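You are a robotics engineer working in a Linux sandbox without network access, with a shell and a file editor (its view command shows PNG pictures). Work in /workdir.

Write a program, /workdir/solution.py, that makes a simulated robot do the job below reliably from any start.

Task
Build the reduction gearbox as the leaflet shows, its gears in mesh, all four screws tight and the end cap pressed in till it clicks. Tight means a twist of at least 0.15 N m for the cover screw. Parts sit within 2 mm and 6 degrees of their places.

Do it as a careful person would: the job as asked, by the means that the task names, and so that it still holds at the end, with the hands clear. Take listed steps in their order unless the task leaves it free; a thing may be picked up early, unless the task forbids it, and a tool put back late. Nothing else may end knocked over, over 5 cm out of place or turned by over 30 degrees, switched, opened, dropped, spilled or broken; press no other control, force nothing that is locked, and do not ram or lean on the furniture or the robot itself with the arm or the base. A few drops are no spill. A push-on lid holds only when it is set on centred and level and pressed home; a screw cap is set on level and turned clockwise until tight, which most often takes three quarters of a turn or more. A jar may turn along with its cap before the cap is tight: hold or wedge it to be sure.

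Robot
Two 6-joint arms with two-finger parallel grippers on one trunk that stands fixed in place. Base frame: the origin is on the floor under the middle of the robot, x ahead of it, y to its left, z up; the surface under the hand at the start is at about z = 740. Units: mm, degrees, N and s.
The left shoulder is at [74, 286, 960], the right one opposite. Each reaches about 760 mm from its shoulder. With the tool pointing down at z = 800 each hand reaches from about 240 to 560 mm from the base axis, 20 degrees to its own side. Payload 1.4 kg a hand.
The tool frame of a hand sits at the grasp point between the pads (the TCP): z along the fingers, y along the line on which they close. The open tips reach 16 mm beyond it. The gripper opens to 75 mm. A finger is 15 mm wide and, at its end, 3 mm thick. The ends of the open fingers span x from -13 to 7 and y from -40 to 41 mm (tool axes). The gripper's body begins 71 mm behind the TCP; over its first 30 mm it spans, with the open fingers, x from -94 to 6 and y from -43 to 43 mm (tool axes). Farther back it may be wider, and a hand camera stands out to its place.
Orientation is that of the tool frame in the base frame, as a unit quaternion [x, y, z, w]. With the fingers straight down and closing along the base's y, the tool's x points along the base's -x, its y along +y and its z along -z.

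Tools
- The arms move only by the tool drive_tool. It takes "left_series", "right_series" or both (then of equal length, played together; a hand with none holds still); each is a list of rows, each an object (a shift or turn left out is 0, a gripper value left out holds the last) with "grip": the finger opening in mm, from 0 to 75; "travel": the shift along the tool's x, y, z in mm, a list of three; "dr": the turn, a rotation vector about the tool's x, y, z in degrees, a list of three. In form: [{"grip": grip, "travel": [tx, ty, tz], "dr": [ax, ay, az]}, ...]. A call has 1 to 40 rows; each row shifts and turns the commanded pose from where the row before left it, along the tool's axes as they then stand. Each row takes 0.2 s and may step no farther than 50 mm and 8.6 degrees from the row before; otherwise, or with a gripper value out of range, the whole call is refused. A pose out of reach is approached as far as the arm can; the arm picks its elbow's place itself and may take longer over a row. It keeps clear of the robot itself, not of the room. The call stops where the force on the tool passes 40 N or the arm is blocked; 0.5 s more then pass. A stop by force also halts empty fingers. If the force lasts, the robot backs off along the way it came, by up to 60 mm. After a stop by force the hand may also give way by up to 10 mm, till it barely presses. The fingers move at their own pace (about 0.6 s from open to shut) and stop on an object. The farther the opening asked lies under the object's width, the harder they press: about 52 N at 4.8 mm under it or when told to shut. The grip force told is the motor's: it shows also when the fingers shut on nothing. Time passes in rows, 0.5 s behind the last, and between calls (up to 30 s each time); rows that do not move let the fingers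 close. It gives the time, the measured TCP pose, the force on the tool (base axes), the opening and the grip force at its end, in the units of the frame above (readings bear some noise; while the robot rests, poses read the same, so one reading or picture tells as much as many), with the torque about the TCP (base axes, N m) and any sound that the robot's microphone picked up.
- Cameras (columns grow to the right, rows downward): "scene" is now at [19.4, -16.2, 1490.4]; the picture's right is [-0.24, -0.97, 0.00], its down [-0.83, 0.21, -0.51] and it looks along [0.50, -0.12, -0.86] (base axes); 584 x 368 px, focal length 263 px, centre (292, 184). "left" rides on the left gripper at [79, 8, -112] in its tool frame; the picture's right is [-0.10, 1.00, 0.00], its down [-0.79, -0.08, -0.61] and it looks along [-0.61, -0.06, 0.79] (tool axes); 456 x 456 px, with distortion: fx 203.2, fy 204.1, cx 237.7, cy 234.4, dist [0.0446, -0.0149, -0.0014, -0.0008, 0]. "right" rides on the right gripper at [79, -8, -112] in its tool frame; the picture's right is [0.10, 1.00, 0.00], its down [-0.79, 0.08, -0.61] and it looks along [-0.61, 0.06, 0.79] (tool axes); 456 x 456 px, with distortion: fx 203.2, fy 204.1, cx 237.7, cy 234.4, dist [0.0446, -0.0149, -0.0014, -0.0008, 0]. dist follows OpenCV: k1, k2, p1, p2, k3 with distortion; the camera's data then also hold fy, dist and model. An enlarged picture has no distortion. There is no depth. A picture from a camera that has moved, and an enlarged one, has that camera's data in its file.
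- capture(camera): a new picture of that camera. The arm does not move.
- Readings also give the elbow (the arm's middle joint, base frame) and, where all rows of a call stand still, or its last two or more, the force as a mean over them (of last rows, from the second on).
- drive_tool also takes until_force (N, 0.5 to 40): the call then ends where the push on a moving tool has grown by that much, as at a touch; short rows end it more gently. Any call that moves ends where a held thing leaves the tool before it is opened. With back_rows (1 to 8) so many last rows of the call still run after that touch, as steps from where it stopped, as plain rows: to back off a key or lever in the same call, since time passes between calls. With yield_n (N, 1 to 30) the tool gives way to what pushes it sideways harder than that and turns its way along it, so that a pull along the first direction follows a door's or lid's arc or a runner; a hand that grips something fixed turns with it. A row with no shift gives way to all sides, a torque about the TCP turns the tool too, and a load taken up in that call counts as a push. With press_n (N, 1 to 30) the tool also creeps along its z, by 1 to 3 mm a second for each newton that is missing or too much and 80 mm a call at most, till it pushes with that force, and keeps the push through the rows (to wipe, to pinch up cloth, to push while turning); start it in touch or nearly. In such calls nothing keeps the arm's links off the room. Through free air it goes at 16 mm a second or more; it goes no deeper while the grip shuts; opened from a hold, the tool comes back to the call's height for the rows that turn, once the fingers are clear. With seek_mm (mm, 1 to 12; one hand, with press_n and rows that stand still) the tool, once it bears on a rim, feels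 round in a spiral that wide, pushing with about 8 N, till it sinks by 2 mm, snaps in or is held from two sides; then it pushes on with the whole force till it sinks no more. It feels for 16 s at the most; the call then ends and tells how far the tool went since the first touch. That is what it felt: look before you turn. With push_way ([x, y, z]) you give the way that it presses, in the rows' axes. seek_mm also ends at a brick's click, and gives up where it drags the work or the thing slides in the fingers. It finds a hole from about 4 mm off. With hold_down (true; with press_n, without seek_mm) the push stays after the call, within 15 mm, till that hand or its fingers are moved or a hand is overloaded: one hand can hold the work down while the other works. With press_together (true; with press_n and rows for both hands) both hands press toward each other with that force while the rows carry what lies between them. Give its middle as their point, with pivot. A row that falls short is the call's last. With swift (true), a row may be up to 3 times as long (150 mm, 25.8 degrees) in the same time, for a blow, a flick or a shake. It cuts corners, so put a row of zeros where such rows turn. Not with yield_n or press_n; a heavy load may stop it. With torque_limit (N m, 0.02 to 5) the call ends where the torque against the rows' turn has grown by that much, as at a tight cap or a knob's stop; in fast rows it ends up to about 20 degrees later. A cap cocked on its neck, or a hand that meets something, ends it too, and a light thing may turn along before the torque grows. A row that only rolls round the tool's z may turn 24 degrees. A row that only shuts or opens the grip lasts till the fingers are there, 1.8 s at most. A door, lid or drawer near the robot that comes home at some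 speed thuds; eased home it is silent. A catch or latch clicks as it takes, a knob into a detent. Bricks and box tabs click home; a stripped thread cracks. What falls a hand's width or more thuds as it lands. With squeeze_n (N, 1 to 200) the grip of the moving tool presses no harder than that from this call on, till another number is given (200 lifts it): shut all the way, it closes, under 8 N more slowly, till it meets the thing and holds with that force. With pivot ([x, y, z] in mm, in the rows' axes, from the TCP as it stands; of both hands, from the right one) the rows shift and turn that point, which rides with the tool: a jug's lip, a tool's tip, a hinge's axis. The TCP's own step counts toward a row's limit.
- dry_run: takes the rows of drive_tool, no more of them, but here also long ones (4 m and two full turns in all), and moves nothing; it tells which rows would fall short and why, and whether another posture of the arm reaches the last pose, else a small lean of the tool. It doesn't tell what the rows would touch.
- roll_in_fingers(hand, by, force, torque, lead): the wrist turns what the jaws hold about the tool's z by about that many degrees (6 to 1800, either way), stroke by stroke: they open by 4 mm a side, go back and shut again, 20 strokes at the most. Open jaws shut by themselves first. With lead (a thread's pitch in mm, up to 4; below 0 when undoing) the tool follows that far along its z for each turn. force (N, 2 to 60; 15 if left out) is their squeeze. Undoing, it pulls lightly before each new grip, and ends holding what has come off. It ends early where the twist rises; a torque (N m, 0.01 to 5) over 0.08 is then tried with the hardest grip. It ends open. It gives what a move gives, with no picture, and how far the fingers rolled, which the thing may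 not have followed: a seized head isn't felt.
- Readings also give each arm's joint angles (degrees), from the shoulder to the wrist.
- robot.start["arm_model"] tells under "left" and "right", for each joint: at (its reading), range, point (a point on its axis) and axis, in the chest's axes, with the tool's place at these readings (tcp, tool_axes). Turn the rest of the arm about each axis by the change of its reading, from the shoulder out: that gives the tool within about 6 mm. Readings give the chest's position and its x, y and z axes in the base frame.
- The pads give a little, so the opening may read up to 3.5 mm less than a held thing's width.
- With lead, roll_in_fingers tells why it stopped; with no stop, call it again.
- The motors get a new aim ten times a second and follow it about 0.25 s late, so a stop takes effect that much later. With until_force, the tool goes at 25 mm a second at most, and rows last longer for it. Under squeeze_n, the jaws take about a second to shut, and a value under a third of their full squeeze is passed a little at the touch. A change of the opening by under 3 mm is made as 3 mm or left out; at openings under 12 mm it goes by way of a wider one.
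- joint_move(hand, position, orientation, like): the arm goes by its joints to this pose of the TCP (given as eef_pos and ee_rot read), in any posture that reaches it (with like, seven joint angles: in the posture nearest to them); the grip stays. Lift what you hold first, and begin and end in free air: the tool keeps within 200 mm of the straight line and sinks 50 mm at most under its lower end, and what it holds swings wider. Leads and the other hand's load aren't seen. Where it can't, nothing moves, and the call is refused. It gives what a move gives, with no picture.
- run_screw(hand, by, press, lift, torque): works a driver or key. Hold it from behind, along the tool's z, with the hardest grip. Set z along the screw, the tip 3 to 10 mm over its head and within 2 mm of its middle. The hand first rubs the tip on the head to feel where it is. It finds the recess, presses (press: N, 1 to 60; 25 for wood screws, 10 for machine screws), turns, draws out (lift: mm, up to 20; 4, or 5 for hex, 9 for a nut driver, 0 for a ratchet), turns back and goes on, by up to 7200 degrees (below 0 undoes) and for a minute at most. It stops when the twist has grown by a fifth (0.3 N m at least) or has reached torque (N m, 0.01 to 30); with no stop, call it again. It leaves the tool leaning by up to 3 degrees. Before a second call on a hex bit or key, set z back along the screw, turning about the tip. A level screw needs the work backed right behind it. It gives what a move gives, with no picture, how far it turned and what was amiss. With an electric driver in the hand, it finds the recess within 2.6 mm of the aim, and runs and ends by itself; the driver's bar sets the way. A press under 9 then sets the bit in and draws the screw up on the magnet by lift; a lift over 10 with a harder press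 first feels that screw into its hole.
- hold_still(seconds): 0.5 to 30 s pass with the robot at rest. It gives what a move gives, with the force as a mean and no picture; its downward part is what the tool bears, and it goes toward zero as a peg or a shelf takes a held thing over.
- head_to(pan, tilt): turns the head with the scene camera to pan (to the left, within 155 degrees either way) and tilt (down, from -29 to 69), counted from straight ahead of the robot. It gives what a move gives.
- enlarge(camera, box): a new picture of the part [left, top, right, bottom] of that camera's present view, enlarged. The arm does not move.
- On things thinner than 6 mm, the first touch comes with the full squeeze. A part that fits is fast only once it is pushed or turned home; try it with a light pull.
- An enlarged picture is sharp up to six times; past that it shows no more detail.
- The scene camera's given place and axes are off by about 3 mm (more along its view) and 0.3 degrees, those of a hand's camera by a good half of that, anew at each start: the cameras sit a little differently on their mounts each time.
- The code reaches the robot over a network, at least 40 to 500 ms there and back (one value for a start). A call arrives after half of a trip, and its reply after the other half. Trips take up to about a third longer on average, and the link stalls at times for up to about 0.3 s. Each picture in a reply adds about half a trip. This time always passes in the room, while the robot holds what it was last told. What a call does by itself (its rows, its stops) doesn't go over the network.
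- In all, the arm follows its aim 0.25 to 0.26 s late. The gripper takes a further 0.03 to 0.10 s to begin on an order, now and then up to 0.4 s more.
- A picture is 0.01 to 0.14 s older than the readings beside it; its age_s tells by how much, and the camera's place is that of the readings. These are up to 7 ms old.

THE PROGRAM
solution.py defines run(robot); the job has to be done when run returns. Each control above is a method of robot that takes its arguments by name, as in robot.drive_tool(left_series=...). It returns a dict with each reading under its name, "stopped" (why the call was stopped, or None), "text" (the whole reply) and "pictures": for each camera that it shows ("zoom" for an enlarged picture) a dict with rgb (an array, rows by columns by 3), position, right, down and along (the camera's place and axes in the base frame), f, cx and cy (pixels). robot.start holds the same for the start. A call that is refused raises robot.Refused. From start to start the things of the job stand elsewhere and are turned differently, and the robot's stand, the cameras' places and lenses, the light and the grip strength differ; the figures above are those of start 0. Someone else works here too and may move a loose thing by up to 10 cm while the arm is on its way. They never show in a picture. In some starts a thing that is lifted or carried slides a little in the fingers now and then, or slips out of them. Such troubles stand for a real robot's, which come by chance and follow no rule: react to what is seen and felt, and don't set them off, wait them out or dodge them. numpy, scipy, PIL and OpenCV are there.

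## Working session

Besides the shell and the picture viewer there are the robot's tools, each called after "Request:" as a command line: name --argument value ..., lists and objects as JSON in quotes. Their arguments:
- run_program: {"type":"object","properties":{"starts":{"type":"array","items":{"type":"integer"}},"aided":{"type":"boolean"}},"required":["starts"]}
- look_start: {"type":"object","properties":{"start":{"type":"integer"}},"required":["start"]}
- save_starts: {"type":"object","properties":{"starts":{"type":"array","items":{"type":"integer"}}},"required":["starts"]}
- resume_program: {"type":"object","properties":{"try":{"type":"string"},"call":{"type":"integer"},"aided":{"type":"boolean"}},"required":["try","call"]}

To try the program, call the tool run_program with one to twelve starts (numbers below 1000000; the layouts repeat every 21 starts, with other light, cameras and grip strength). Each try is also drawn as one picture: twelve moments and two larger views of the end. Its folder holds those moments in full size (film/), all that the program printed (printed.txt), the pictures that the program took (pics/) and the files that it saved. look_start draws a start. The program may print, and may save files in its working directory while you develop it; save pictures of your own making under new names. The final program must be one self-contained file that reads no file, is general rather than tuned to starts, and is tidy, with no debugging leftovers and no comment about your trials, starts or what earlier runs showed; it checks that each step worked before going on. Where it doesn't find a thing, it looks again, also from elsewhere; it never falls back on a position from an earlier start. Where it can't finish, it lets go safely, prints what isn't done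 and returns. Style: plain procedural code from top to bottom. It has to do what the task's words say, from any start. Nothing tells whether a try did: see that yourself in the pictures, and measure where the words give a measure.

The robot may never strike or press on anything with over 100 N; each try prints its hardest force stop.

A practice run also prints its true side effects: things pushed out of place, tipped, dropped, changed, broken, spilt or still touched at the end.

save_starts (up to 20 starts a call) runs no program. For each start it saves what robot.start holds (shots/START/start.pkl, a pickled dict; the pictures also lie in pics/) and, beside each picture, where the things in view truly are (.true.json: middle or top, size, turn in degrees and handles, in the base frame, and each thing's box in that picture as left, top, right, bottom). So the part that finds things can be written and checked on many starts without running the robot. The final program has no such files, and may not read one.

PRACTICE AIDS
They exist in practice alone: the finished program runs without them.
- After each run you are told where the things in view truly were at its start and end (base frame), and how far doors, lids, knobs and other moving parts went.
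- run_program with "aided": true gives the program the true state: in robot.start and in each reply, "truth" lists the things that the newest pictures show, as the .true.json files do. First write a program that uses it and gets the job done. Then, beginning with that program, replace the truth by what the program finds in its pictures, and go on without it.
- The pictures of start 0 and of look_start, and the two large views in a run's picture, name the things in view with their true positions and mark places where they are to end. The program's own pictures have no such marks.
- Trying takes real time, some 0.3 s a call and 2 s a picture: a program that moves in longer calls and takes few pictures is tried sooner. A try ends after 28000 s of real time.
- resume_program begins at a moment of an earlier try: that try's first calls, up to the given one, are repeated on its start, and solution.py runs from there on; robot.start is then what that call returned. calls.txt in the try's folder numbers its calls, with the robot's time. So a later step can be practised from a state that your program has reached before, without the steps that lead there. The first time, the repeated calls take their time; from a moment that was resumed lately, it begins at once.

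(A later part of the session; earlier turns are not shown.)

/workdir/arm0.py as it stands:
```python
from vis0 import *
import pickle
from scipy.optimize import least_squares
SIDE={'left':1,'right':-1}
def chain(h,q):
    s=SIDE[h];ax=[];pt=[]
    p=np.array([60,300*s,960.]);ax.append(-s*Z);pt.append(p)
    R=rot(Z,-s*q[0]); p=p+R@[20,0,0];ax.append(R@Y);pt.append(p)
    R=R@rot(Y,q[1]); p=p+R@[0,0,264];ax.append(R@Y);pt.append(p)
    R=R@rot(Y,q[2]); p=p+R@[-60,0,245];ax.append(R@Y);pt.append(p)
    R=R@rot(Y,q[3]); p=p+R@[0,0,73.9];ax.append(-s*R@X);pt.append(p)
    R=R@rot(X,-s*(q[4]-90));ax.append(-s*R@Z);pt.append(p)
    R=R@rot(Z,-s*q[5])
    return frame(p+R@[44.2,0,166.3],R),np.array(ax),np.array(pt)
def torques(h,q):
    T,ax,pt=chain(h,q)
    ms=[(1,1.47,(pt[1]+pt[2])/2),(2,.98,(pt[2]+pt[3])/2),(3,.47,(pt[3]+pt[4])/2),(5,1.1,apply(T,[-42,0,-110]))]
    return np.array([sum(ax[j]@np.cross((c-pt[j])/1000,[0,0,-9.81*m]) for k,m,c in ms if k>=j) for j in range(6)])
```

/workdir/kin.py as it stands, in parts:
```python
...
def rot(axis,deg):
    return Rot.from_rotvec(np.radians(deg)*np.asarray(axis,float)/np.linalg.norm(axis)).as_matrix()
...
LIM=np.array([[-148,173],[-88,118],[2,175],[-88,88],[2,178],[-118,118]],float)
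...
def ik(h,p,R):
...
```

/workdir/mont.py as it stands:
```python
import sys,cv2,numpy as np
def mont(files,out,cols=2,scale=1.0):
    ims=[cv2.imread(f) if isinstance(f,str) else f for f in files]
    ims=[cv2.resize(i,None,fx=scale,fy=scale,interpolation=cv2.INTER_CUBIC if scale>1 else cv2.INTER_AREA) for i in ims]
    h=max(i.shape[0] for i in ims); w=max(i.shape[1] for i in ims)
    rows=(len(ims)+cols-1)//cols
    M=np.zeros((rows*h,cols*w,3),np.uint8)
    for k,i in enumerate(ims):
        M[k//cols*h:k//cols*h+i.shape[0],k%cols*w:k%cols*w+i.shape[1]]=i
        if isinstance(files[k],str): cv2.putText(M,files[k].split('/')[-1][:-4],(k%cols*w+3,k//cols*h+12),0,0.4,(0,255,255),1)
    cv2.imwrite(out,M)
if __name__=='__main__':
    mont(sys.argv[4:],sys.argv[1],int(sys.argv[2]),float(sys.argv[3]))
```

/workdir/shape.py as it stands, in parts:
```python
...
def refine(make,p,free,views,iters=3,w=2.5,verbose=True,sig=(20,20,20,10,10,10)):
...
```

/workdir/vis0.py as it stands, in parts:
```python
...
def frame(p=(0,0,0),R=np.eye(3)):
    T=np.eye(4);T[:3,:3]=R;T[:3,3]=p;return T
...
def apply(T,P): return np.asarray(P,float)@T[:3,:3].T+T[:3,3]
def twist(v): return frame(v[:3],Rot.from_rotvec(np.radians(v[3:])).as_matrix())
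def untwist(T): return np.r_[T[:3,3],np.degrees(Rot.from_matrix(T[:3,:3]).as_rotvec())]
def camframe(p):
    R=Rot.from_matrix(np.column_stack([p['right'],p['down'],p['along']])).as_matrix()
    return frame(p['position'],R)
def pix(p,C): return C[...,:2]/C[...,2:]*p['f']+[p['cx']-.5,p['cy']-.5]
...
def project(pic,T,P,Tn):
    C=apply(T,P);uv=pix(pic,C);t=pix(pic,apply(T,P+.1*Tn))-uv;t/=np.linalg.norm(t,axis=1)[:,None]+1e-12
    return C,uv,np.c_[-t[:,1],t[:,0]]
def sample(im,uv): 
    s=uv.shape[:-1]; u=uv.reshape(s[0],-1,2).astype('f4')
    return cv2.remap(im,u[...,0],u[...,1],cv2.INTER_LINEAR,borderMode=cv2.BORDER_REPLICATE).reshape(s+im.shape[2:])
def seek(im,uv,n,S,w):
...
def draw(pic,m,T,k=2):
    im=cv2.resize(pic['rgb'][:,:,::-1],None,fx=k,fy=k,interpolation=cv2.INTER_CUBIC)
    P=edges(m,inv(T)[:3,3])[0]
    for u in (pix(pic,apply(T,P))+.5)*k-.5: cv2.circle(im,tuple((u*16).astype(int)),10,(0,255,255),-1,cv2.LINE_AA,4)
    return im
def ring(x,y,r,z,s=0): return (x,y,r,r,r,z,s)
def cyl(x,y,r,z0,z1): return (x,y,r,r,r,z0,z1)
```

View /workdir/v/a.png

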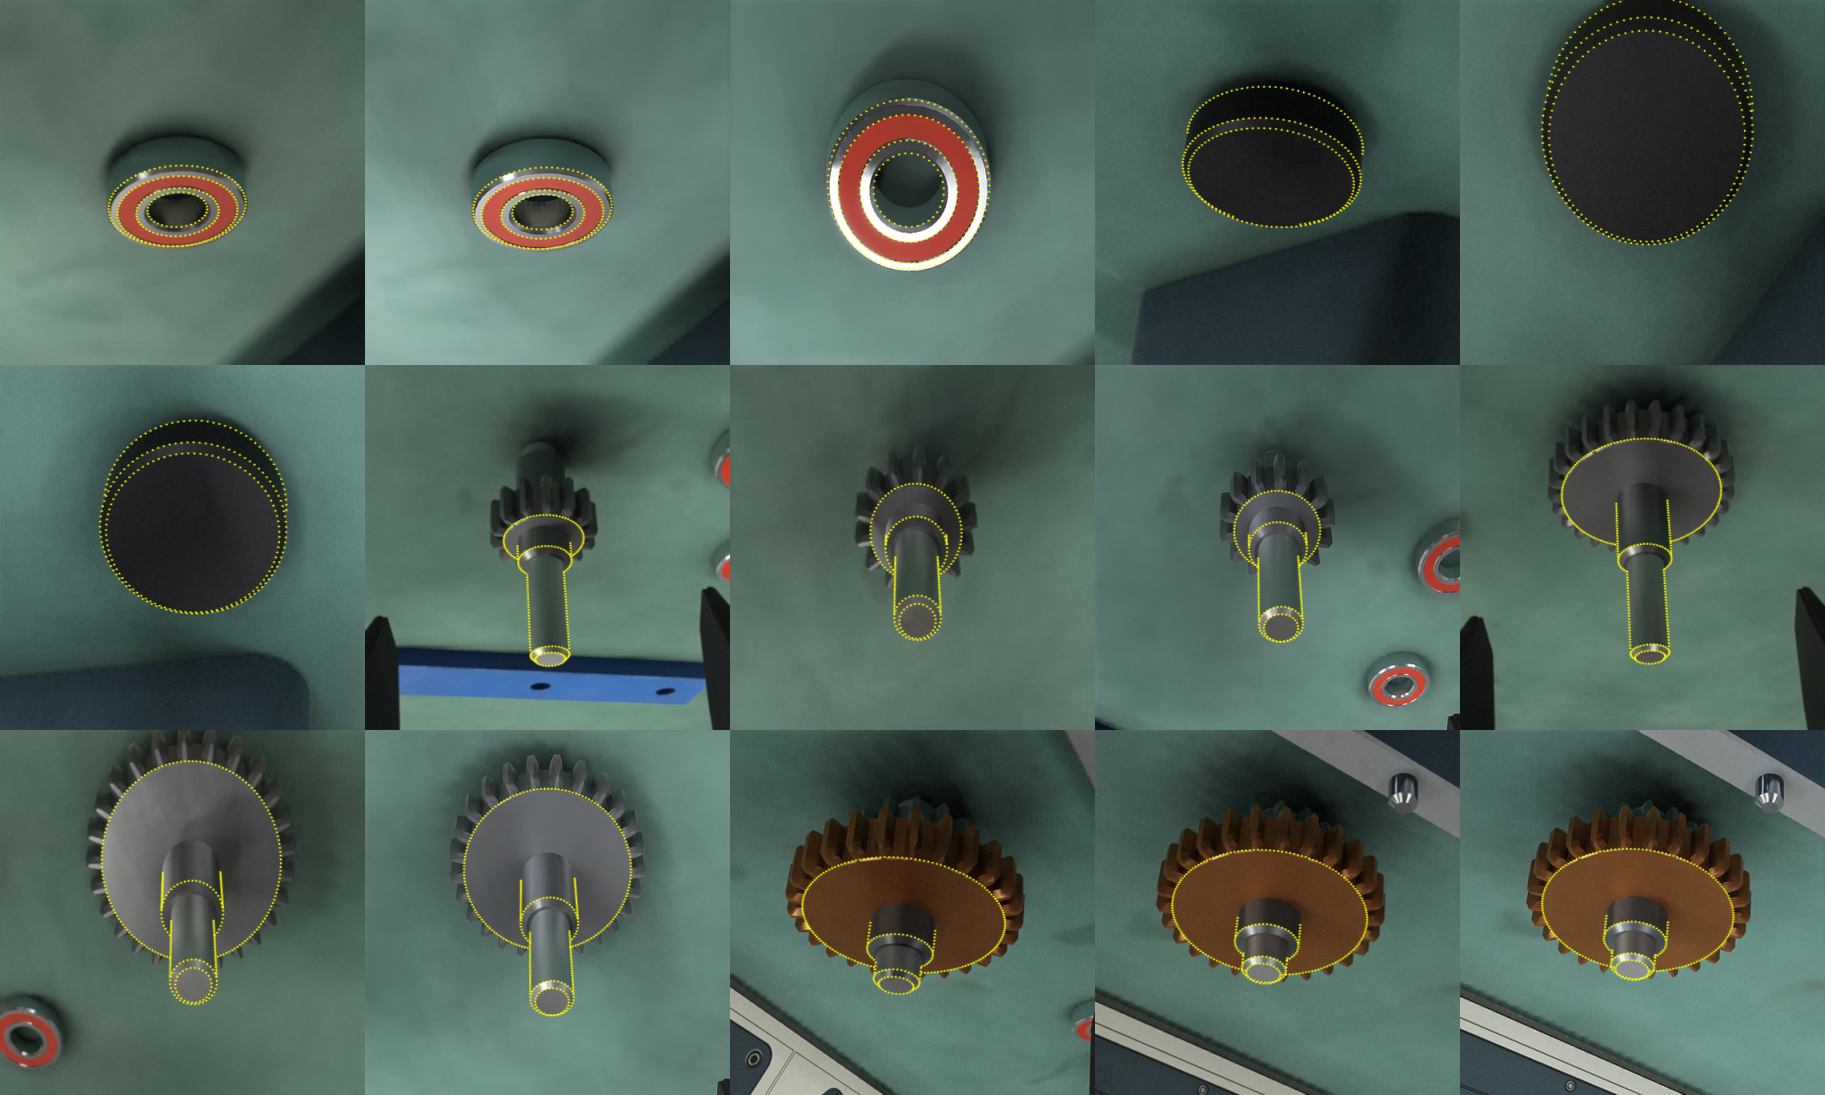

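```bash
cd /workdir; cat > t9.py <<'E'
from t5 import *
from shape import refine
views=[]
for s in (23,44,24):
    d=pickle.load(open('fits%d.pkl'%s,'rb'))
    views+=[[v['pic'],v['T']] for v in d['views'] if v['qual']>.8]
views.sort(key=lambda v:np.linalg.norm(v[1][:3,3]));views=views[:60:2]
p=dict(ox=94,oy=48,orr=13.1,ix=82,iy=37,ir=34.3,hr=3.3,pr=14.12,pz=12.8,cr=15.2,fl=14,bz=8,dz=57,dr=1.8,dR=2.9,dc=55.5)
def housing(p):
    E=[(0,0,p['ox'],p['oy'],p['orr'],50,1),(0,0,p['ix'],p['iy'],p['ir'],50,-1)]+[ring(80*a,35*b,p['hr'],50,-1) for a in (1,-1) for b in (1,-1)]
    for x in (-45,0,45): E+=[ring(x,0,p['pr'],p['pz'],0),ring(x,0,p['cr'],p['fl'],0),ring(x,0,p['pr'],p['bz'],1)]
    E+=[ring(30*a,42.5*a,p['dr'],p['dz']) for a in (1,-1)]
    return dict(edges=E,rods=[(30*a,42.5*a,p['dR'],50,55.5) for a in (1,-1)],solids=[(0,0,94,48,13,0,50)]+[cyl(30*a,42.5*a,p['dR'],0,p['dc']) for a in (1,-1)],cuts=[(0,0,82,37,34.3,p['fl'],50.01)]+[cyl(x,0,p['pr'],p['bz'],30) for x in (-45,0,45)]+[cyl(x,0,p['cr'],p['pz'],30) for x in (-45,0,45)],step=1.2)
refine(housing,p,['orr','ix','iy','ir','hr','pz','fl','bz','dz','dr','dR'],views,5,w=3)
out=[]
for pic,T in views[:12:2]:
    im=draw(dict(pic,rgb=(255*(pic['rgb']/255)**.6).astype('u1')),housing(p),T,3);u=(pix(pic,apply(T,[0,0,20]))*3).astype(int);u=np.clip(u,300,456*3-300);out.append(im[u[1]-300:u[1]+300,u[0]-300:u[0]+300])
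mont(out,'v/a.png',3,1)
E
python t9.py
```

```text
q 0.84 {'orr': 13.16, 'ix': 82.02, 'iy': 37.02, 'ir': 34.33, 'hr': 3.3, 'pz': 13.1, 'fl': 14.25, 'bz': 7.67, 'dz': 57.22, 'dr': 1.78, 'dR': 2.93}
q 0.86 {'orr': 13.19, 'ix': 82.02, 'iy': 37.04, 'ir': 34.36, 'hr': 3.3, 'pz': 13.21, 'fl': 14.4, 'bz': 7.59, 'dz': 57.42, 'dr': 1.76, 'dR': 2.97}
q 0.87 {'orr': 13.2, 'ix': 82.02, 'iy': 37.05, 'ir': 34.38, 'hr': 3.29, 'pz': 13.26, 'fl': 14.47, 'bz': 7.6, 'dz': 57.53, 'dr': 1.74, 'dR': 2.98}
q 0.87 {'orr': 13.19, 'ix': 82.02, 'iy': 37.06, 'ir': 34.39, 'hr': 3.29, 'pz': 13.28, 'fl': 14.51, 'bz': 7.61, 'dz': 57.61, 'dr': 1.71, 'dR': 2.99}
q 0.88 {'orr': 13.19, 'ix': 82.02, 'iy': 37.06, 'ir': 34.39, 'hr': 3.29, 'pz': 13.29, 'fl': 14.53, 'bz': 7.62, 'dz': 57.66, 'dr': 1.7, 'dR': 2.99}
```

View /workdir/v/a.png

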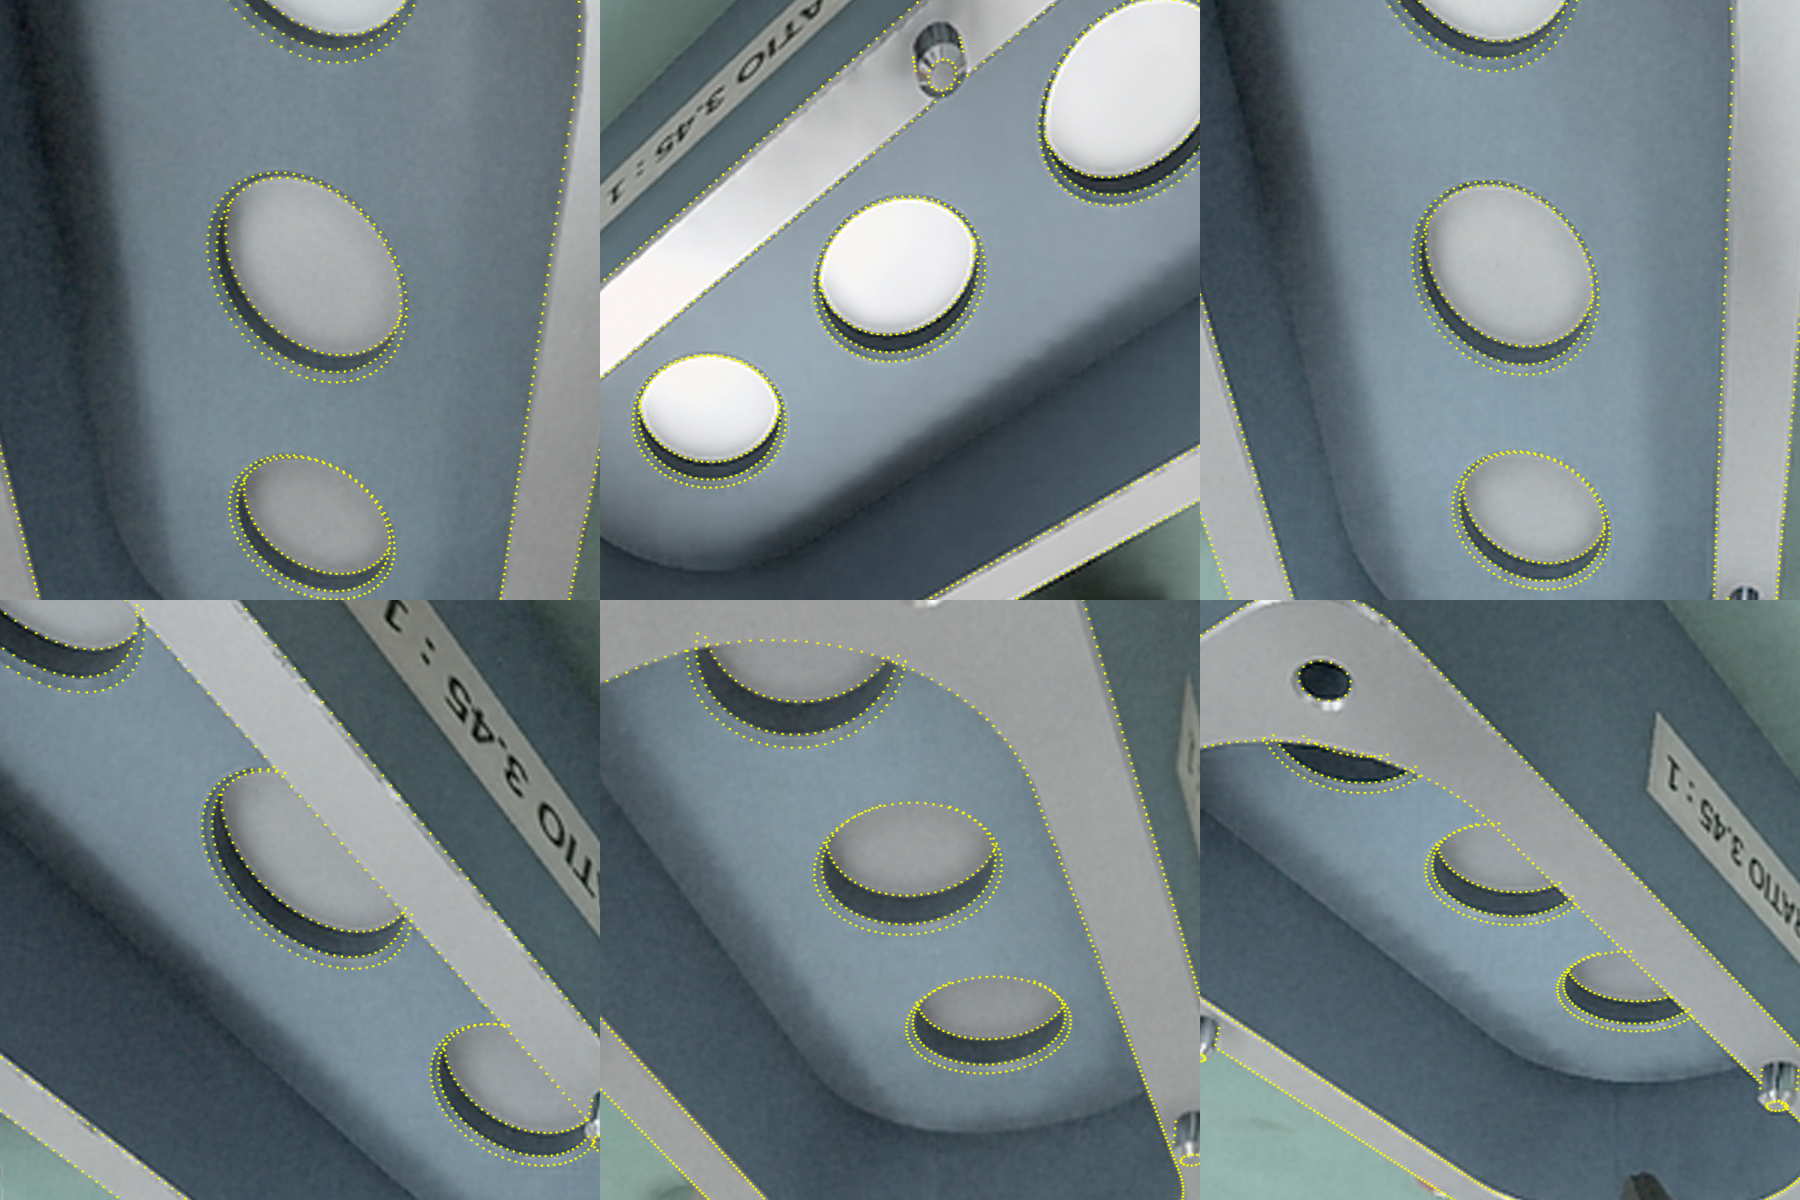

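```bash
cd /workdir
cat > t10.py <<'E'
from t5 import *
out=[]
d=pickle.load(open('runs/009_start44/parts.pkl','rb'))['fingers']
for v in (d[0],d[2],d[4],d[5],d[7],d[9]):
    p=v['pic'];tool=frame(v['pos'],Rot.from_quat(v['quat']).as_matrix());C=inv(tool)@camframe(p);g=v['opening']/2;print(v['hand'],v['opening'],p['f'],untwist(C).round(2))
    im=cv2.resize((255*(p['rgb'][:,:,::-1]/255)**.4).astype('u1'),None,fx=2,fy=2,interpolation=cv2.INTER_CUBIC)
    for s in (1,-1):
        for P in ([7,s*g,16],[-4,s*g,16],[7,s*(g+3),16],[-20,s*g,1],[7,s*g,0],[7,s*(g+7),-10]):
            cv2.circle(im,tuple((pix(p,apply(inv(C),P))*2+.5).astype(int)),2,(0,255,255),-1)
    out.append(im[100:520])
mont(out,'v/a.png',2,1)
E
python t10.py
```

```text
left 74.8 549.0 [  78.79    8.02 -111.77  -28.43  -31.23   91.77]
left 24.8 549.0 [  78.72    7.92 -111.72  -28.46  -31.3    91.64]
left 0.0 549.0 [  78.82    7.92 -111.62  -28.45  -31.31   91.67]
right 75.0 549.0 [  79.4    -7.26 -112.87  -30.5   -27.64   81.05]
right 25.1 549.0 [  79.63   -7.36 -113.22  -30.5   -27.63   81.03]
right 0.0 549.0 [  79.5    -7.47 -113.22  -30.49  -27.64   81.06]
```

View /workdir/v/a.png

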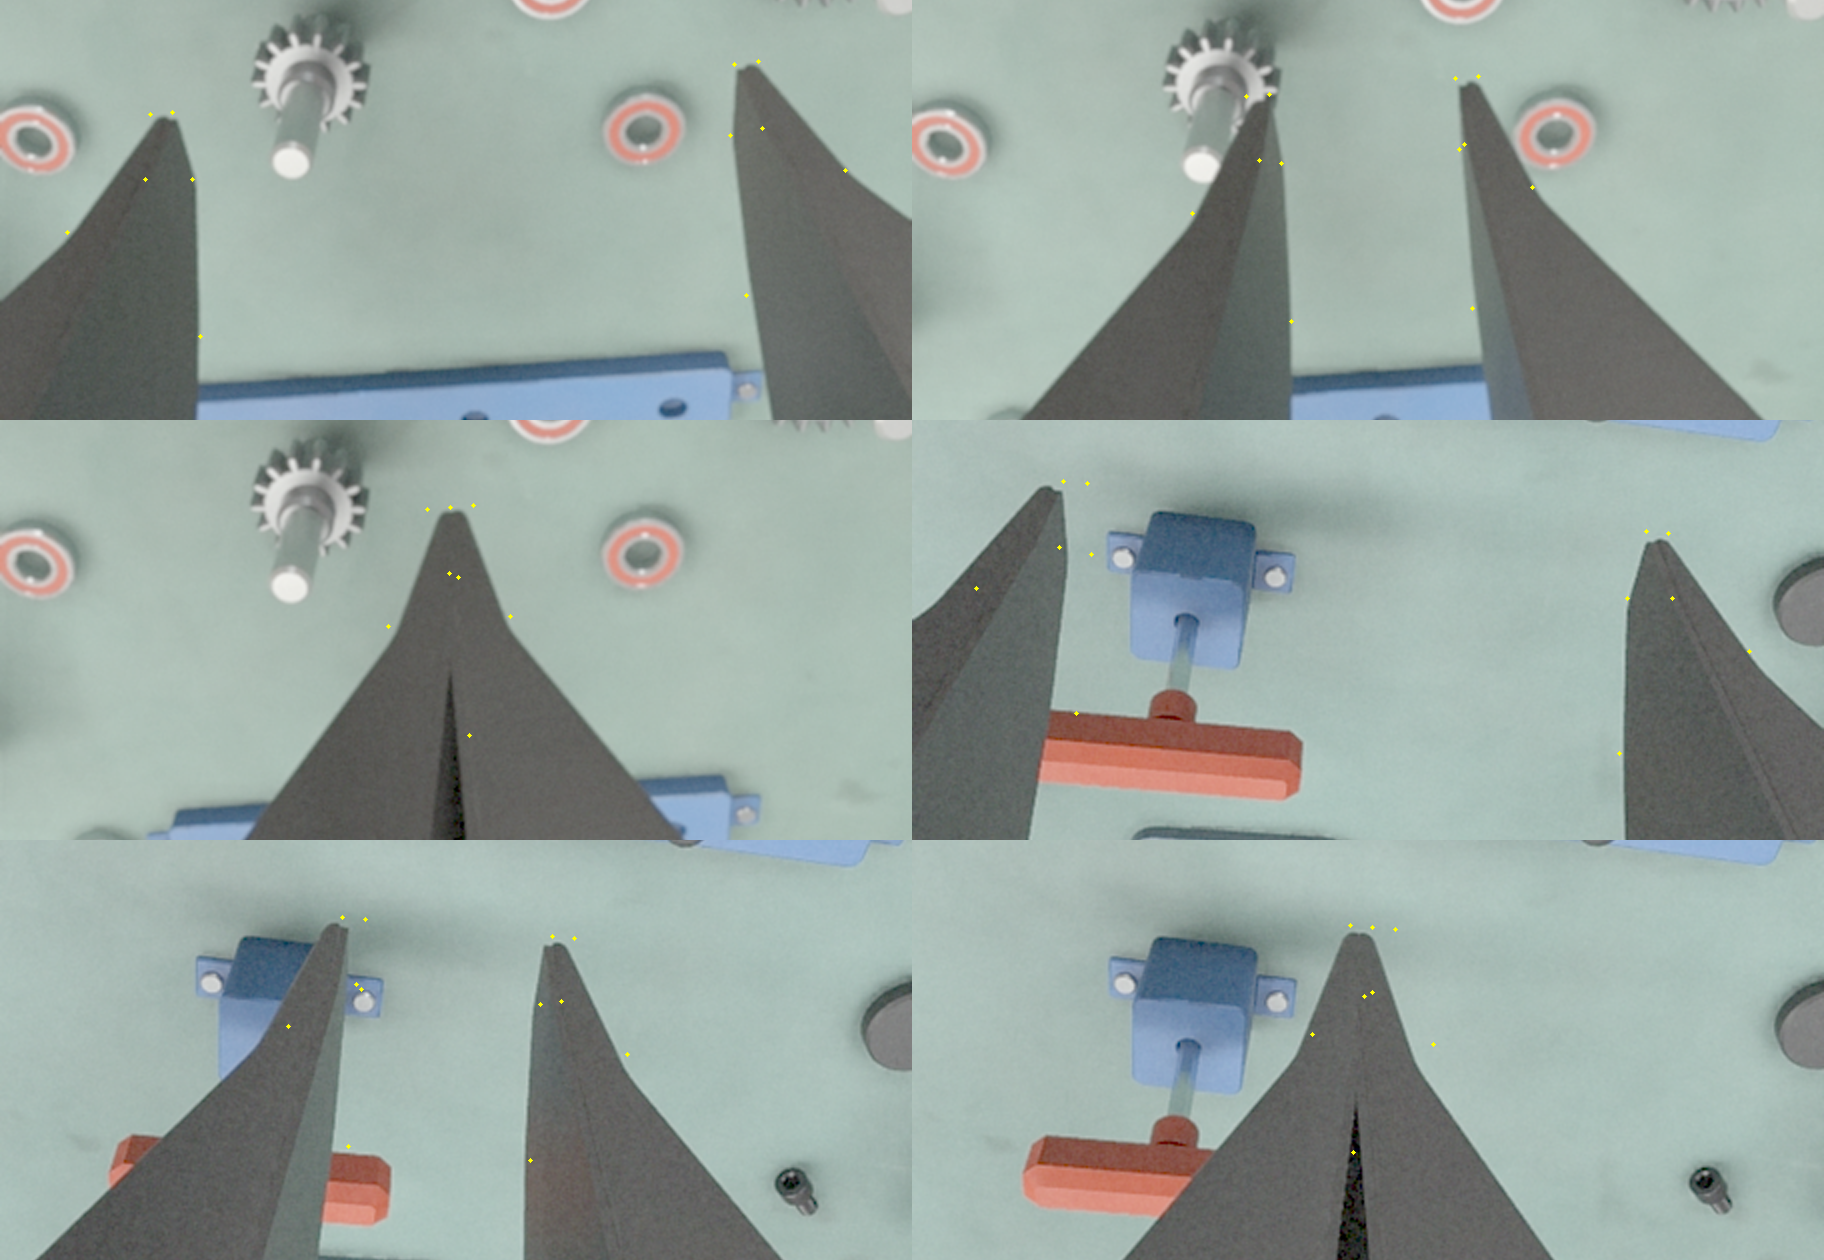

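```bash
cd /workdir; cat > t11.py <<'E'
from t5 import *
from scipy.optimize import least_squares
from scipy.sparse import lil_matrix
V=[];groups=[]
for s in (44,23):
    for v in pickle.load(open('runs/009_start%d/parts.pkl'%s,'rb'))['fingers']:
        tool=frame(v['pos'],Rot.from_quat(v['quat']).as_matrix())
        if (s,v['hand']) not in groups: groups.append((s,v['hand']));C=inv(tool)@camframe(v['pic'])
        V.append(dict(pic=v['pic'],C=C,g=v['opening']/2,k=len(groups)-1))
for s in range(20):
    st=pickle.load(open('shots/%d/start.pkl'%s,'rb'))
    for h in SIDE:
        p=dict(st['pictures'][h]);K=np.array([[p['f'],0,p['cx']-.5],[0,p['fy'],p['cy']-.5],[0,0,1]]);K2=np.array([[450,0,227.5],[0,450,180],[0,0,1.]])
        p['rgb']=cv2.undistort(p['rgb'],K,np.array(p['dist']),None,K2);p.update(f=450,cx=228,cy=180.5)
        groups.append((s,h));V.append(dict(pic=p,C=inv(frame(st[h+'_eef_pos'],Rot.from_quat(st[h+'_ee_rot']).as_matrix()))@camframe(p),g=st[h+'_opening']/2,k=len(groups)-1))
print(np.array([v['C'][:3,3]*[1,np.sign(v['C'][1,3]),1] for v in V[20:]]).mean(0),np.array([v['C'][:3,3] for v in V[20::2]]).std(0))
F=np.array([[7,14,-30],[7,6.8,-12],[7,1.8,15],[7,0,15],[-4,0,16],[-30,0.3,-10]],float)
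def pts(F,g,both):
    P=[];T=[];I=[]
    for s in (1,-1):
        Q=(F+[0,g,0])*[1,s,1]
        for i in range(len(F)-1):
            if i>=3 and not both: continue
            t=np.linspace(.12,.88,10) if i!=2 else np.linspace(.3,.7,4)
            P.append(Q[i]+t[:,None]*(Q[i+1]-Q[i]));T.append(np.tile(s*(Q[i+1]-Q[i])/np.linalg.norm(Q[i+1]-Q[i]),(len(t),1)))
    return np.vstack(P),np.vstack(T)
M=np.zeros((len(groups),6))
for w in (12,8,5,3,2.5,2.5):
    for v in V:
        P,Tn=pts(F,v['g'],v['g']>12);C,uv,n=project(v['pic'],inv(twist(M[v['k']])@v['C']),P,Tn)
        im=cv2.GaussianBlur(v['pic']['rgb'].astype('f4'),(0,0),.7)
        if w==12 and v is V[0]: print((sample(im,(uv+8*n)[:,None])-sample(im,(uv-8*n)[:,None])).mean())
        off,mag=seek(im,uv,n,np.ones(len(uv)),w);v.update(tgt=uv+off[:,None]*n,n=n,w=np.clip(mag/40,0,1)*(uv>3).all(1)*(uv<452).all(1))
    def res(x):
        F2=x[:F.size].reshape(-1,3);M2=x[F.size:].reshape(-1,6);r=[]
        for v in V:
            P,_=pts(F2,v['g'],v['g']>12);r.append(((v['tgt']-pix(v['pic'],apply(inv(twist(M2[v['k']])@v['C']),P)))*v['n']).sum(1)*v['w'])
        r=np.concatenate(r);r=r/np.sqrt(1+(r/(.3*w))**2)/.4
        return np.r_[r,(M2/[2,2,2,.15,.15,.15]).ravel(),((F2-F)/2).ravel()]
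    x=np.r_[F.ravel(),M.ravel()];r=res(x);S=lil_matrix((len(r),len(x)));S[:,:F.size]=1;i=0
    for v in V: n=len(v['w']);S[i:i+n,F.size+6*v['k']:F.size+6*v['k']+6]=1;i+=n
    for j in range(M.size): S[i+j,F.size+j]=1
    o=least_squares(res,x,jac_sparsity=S,max_nfev=12,x_scale='jac');F=o.x[:F.size].reshape(-1,3);M=o.x[F.size:].reshape(-1,6);print(w,np.sqrt(np.mean(o.fun[:i]**2))*.4)
print(F.round(2).tolist());print(M[:4].round(2));print(M[4:].mean(0).round(2),M[4:].std(0).round(2))
print('true cam',np.array([(twist(M[v['k']])@v['C'])[:3,3]*[1,np.sign(v['C'][1,3]),1] for v in V[20:]]).mean(0),np.array([(twist(M[v['k']])@v['C'])[:3,3] for v in V[20::2]]).std(0))
out=[]
for v in (V[0],V[4],V[5],V[7],V[20],V[23]):
    im=cv2.resize((255*(v['pic']['rgb'][:,:,::-1]/255)**.4).astype('u1'),None,fx=2,fy=2,interpolation=cv2.INTER_CUBIC)
    for u in pix(v['pic'],apply(inv(twist(M[v['k']])@v['C']),pts(F,v['g'],v['g']>12)[0])): cv2.circle(im,tuple(((u*2+.5)*16).astype(int)),20,(0,0,255),-1,cv2.LINE_AA,4)
    out.append(im[100:560])
mont(out,'v/a.png',2,.8)
E
time python t11.py
```

```text
[  78.92926873    7.58116334 -112.31407441] [0.25470888 0.27995407 0.16953762]
73.06691
12 0.6303648976298227
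8 0.4716146445922861
5 0.27398545058086315
3 0.16375814914690007
2.5 0.13341029833346243
2.5 0.13068801395695048
[[12.3, 10.83, -30.35], [6.46, 13.39, -22.6], [11.7, -2.71, 6.61], [7.42, 2.61, 15.58], [1.54, -3.28, 18.98], [-43.6, 4.0, 4.12]]
[[-1.33  0.64 -4.26  0.03 -0.   -0.05]
 [-0.58  1.23  2.97 -0.15 -0.04  0.2 ]
 [ 1.2  -0.01 -5.4   0.04 -0.02  0.01]
 [ 0.4   0.73  1.16 -0.03 -0.07 -0.03]]
[ 0.02  0.22  0.11  0.01  0.   -0.01] [1.74 1.65 1.92 0.05 0.03 0.06]
true cam [  78.94244387    7.78182005 -112.20440372] [1.45120374 1.5214207  2.03944654]
real	0m39.402s
user	0m38.440s
sys	0m0.305s
```

View /workdir/v/a.png

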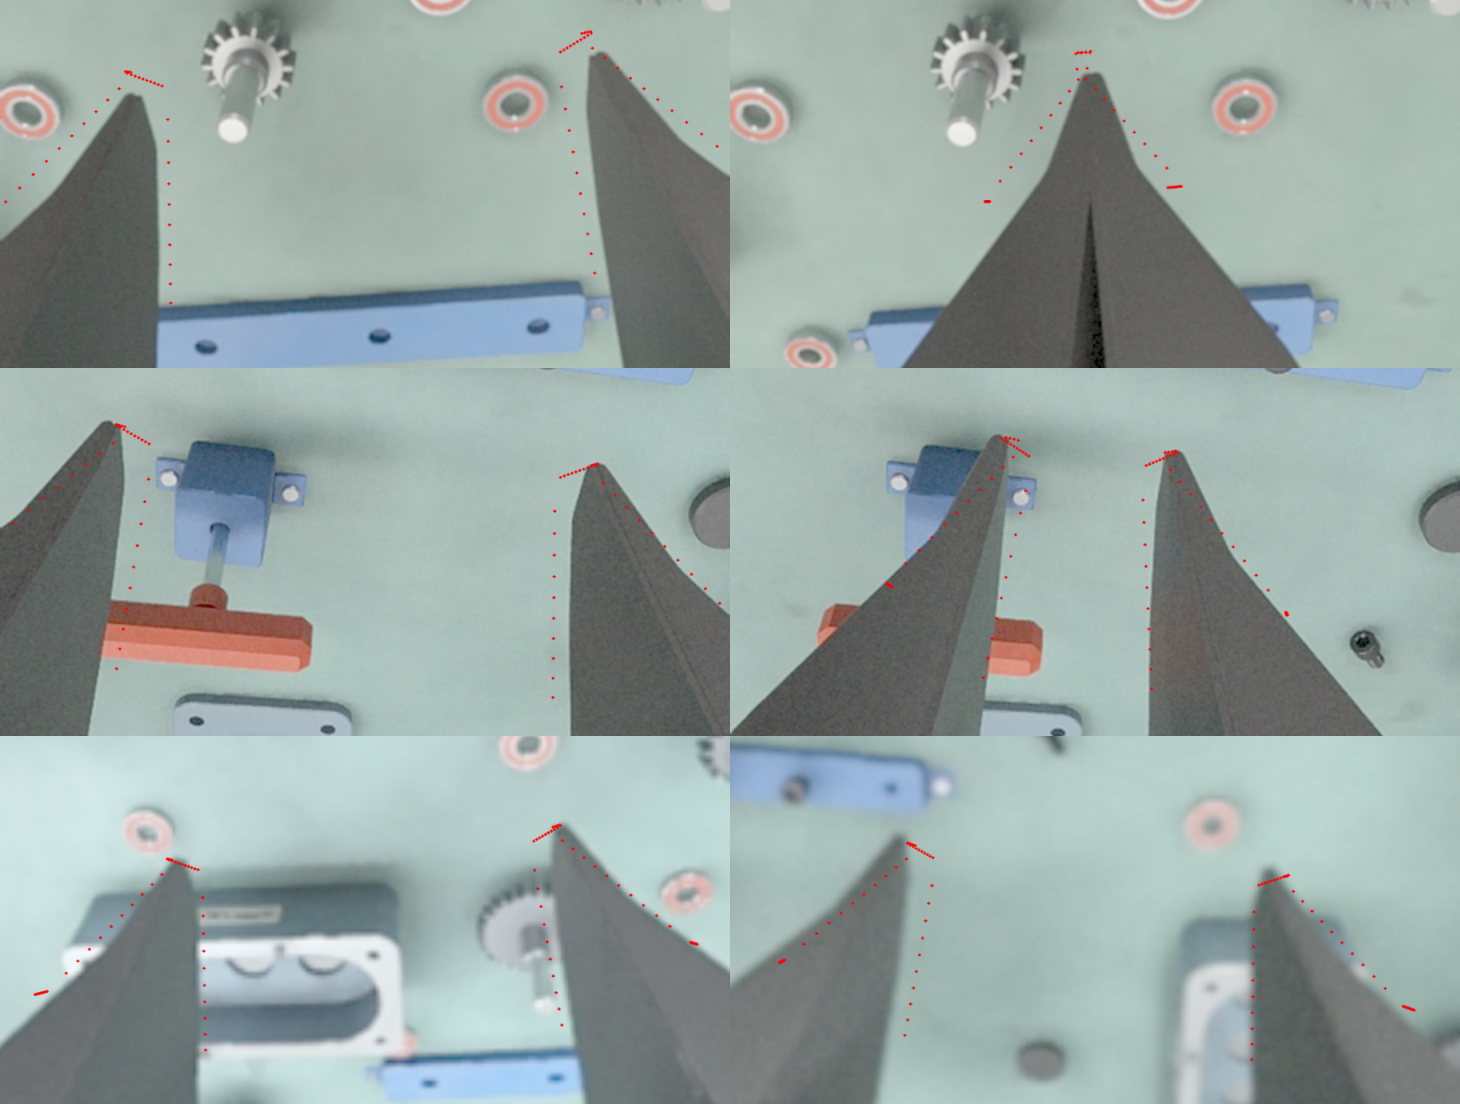

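```bash
cd /workdir; sed -i 's/seek(im,uv,n,np.ones(len(uv)),w)/seek(im,uv,n,-np.ones(len(uv)),w)/; s/((F2-F)\/2).ravel()/((F2-F)\/[.2,1,.3]).ravel()/' t11.py; sed -i 's/for w in (12,8,5,3,2.5,2.5)/for w in (12,12,8,5,3,2.5,2.5)/' t11.py; time python t11.py
```

```text
[  78.92926873    7.58116334 -112.31407441] [0.25470888 0.27995407 0.16953762]
73.06691
12 0.8092463536687751
75.05486
12 0.6135784866089972
8 0.49121842425447737
5 0.362697169078422
3 0.2263310926194435
2.5 0.21439684661202688
2.5 0.21352685578992878
[[7.03, 14.83, -30.14], [6.63, 7.56, -11.91], [6.35, 2.71, 16.21], [5.79, 0.1, 15.42], [-5.55, -0.1, 14.47], [-28.76, 0.57, -12.46]]
[[ 0.33 -0.23 -1.43  0.02 -0.06  0.15]
 [-2.72  1.83  4.88  0.08 -0.26  0.05]
 [ 0.02 -0.54  0.16  0.04  0.1  -0.11]
 [ 0.19  0.43  0.01 -0.07 -0.24 -0.01]]
[ 0.89  0.02 -0.03  0.    0.01  0.03] [1.63 1.28 1.9  0.13 0.1  0.1 ]
true cam [  79.79686241    7.59957692 -112.35411576] [1.54256375 1.20422314 1.47187108]
real	0m38.700s
user	0m38.274s
sys	0m0.390s
```

View /workdir/v/a.png

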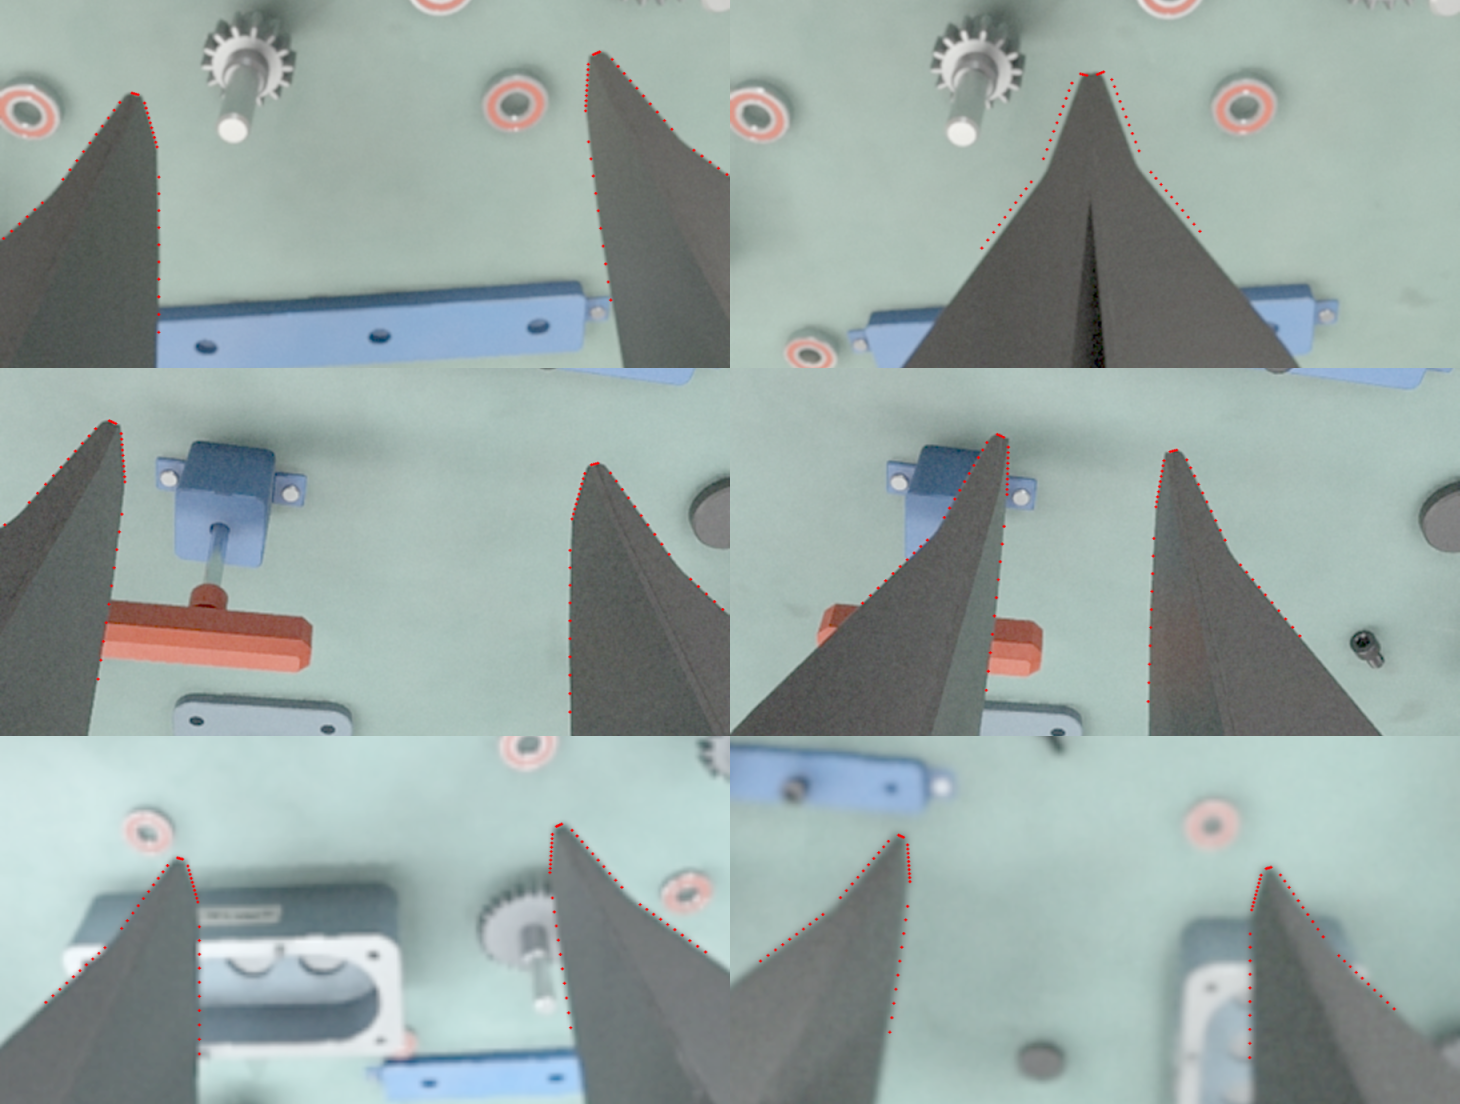

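```bash
cd /workdir; sed -i "s/        V.append(dict(pic=v\['pic'\],C=C,g=v\['opening'\]\/2,k=len(groups)-1))/        V.append(dict(pic=v['pic'],C=C,g=v['opening']\/2,k=len(groups)-1,use=v['opening']>5))/; s/w=np.clip(mag\/40,0,1)/w=v.get('use',.5)*np.clip(mag\/40,0,1)/; s/^F=np.array.*/F=np.array([[6.5,14.8,-30],[6.5,7.5,-12],[6.5,2.7,15.5],[5.8,0,15.5],[-5.5,0,15.5],[-29,.5,-11]],float)/; s/((F2-F)\/\[.2,1,.3\]).ravel()/((F2-F)\/[.5,1,.5]).ravel()/" t11.py; time python t11.py
```

```text
[  78.92926873    7.58116334 -112.31407441] [0.25470888 0.27995407 0.16953762]
72.49685
12 0.38663893472612854
74.10183
12 0.2977865523345002
8 0.22376549716535307
5 0.1849330885622924
3 0.1543799303635809
2.5 0.14771577301296865
2.5 0.14741227613474492
[[6.28, 14.79, -30.04], [5.89, 7.59, -12.08], [5.66, 2.7, 16.15], [4.99, 0.1, 15.39], [-6.12, -0.11, 14.41], [-28.46, 0.47, -11.46]]
[[-0.39 -0.23 -1.48  0.03 -0.05  0.16]
 [-3.44  1.83  4.82  0.09 -0.25  0.06]
 [-0.7  -0.54  0.1   0.05  0.12 -0.1 ]
 [-0.53  0.43 -0.06 -0.07 -0.23 -0.01]]
[ 0.16  0.02 -0.07 -0.    0.01  0.02] [1.62 1.28 1.88 0.1  0.05 0.08]
true cam [  79.06587544    7.56031471 -112.39329734] [1.54856905 1.20623304 1.43847306]
real	0m30.695s
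user	0m30.282s
sys	0m0.249s
```

```bash
cd /workdir
cat > t12.py <<'E'
from kin import *
import json
D=np.diag([-1.,1,-1])
def mintilt(c,az,hands=SIDE):
    for tilt in range(0,80,2):
        for h in hands:
            q,m=ik(h,c,rot(Z,az)@rot(Y,-tilt)@D)
            if q is not None and m>6 and (q>LIM[:,0]+3).all() and (q<LIM[:,1]-3).all(): return tilt,h[0]
    return 99,''
import pickle,glob
for s in range(20):
    f=glob.glob('runs/00[67]_start%d/survey.pkl'%(s+21))[0];d=pickle.load(open(f,'rb'))
    if s==0: print(d.keys(),d['truth'][0] if isinstance(d['truth'],list) else type(d['truth']))
    th=d['truth'];o=''
    for t in th:
        c=np.array(t['centre'],float)
        if 'housing' in t['name']:
            R=rot(Z,t['yaw']);c[2]=775
            o+=' H %s %d long %s end %s'%(t['centre'][:2],t['yaw'],min(mintilt(c+R@[0,42*a,0],t['yaw']+b) for a in (1,-1) for b in (0,180)),min(mintilt(c+R@[88*a,0,0],t['yaw']+b) for a in (1,-1) for b in (90,-90)))
        if t['name']=='gearbox cover':
            R=rot(Z,t['yaw']);c[2]=762
            o=' C %s %d long %s web %s'%(t['centre'][:2],t['yaw'],min(mintilt(c,t['yaw']+b) for b in (0,180)),min(mintilt(c+R@[22*a,0,0],t['yaw']+b) for a in (1,-1) for b in (90,-90)))+o
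    print(s,o)
E
python t12.py
```

```text
dict_keys(['full', 'tiles', 'truth', 'housing']) {'name': 'gearbox housing', 'centre': [469.0, -63.0, 769.0], 'size': [188.0, 96.0, 57.0], 'yaw': 88.0, 'tilt': 0, 'foot_top_z': [740.0, 797.0]}
0  C [607.0, -382.0] 105 long (28, 'r') web (16, 'r') H [469.0, -63.0] 88 long (0, 'r') end (0, 'r')
1  C [571.0, -267.0] 102 long (0, 'r') web (6, 'r') H [508.0, 82.0] -174 long (0, 'l') end (0, 'l')
2  C [719.0, -311.0] -176 long (44, 'r') web (99, '') H [499.0, 4.0] -90 long (0, 'l') end (0, 'l')
3  C [580.0, -307.0] 110 long (0, 'r') web (8, 'r') H [465.0, -74.0] -94 long (0, 'r') end (0, 'r')
4  C [571.0, -392.0] -3 long (10, 'r') web (0, 'r') H [503.0, -191.0] 61 long (0, 'r') end (0, 'r')
5  C [688.0, -358.0] -80 long (99, '') web (36, 'r') H [682.0, -65.0] -43 long (60, 'l') end (38, 'r')
6  C [605.0, -433.0] -59 long (22, 'r') web (18, 'r') H [528.0, -198.0] 24 long (0, 'r') end (0, 'r')
7  C [554.0, -372.0] 102 long (0, 'r') web (2, 'r') H [486.0, -152.0] -103 long (0, 'r') end (0, 'r')
8  C [578.0, -262.0] 95 long (0, 'r') web (10, 'r') H [443.0, 28.0] -39 long (0, 'l') end (0, 'l')
9  C [663.0, -434.0] -122 long (99, '') web (32, 'r') H [545.0, -88.0] 89 long (0, 'r') end (4, 'r')
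10  C [601.0, -273.0] -84 long (99, '') web (14, 'r') H [493.0, -13.0] -40 long (0, 'r') end (0, 'l')
11  C [571.0, -444.0] 79 long (99, '') web (12, 'r') H [475.0, -192.0] 89 long (0, 'r') end (0, 'r')
12  C [593.0, -308.0] 88 long (99, '') web (12, 'r') H [431.0, -288.0] 92 long (0, 'r') end (0, 'r')
13  C [643.0, -308.0] 77 long (99, '') web (24, 'r') H [578.0, -44.0] -85 long (0, 'r') end (18, 'r')
14  C [655.0, -59.0] 86 long (99, '') web (38, 'r') H [380.0, 93.0] -89 long (0, 'l') end (0, 'l')
15  C [700.0, -443.0] -176 long (44, 'r') web (99, '') H [492.0, -133.0] -141 long (0, 'r') end (0, 'r')
16  C [729.0, -290.0] 0 long (46, 'r') web (99, '') H [592.0, 43.0] -124 long (34, 'r') end (24, 'l')
17  C [649.0, -220.0] 96 long (99, '') web (26, 'r') H [524.0, -184.0] -92 long (0, 'r') end (0, 'r')
18  C [611.0, -375.0] 95 long (99, '') web (18, 'r') H [359.0, -50.0] 128 long (0, 'l') end (0, 'l')
19  C [635.0, -365.0] -101 long (99, '') web (22, 'r') H [537.0, -139.0] 94 long (0, 'r') end (2, 'r')
```

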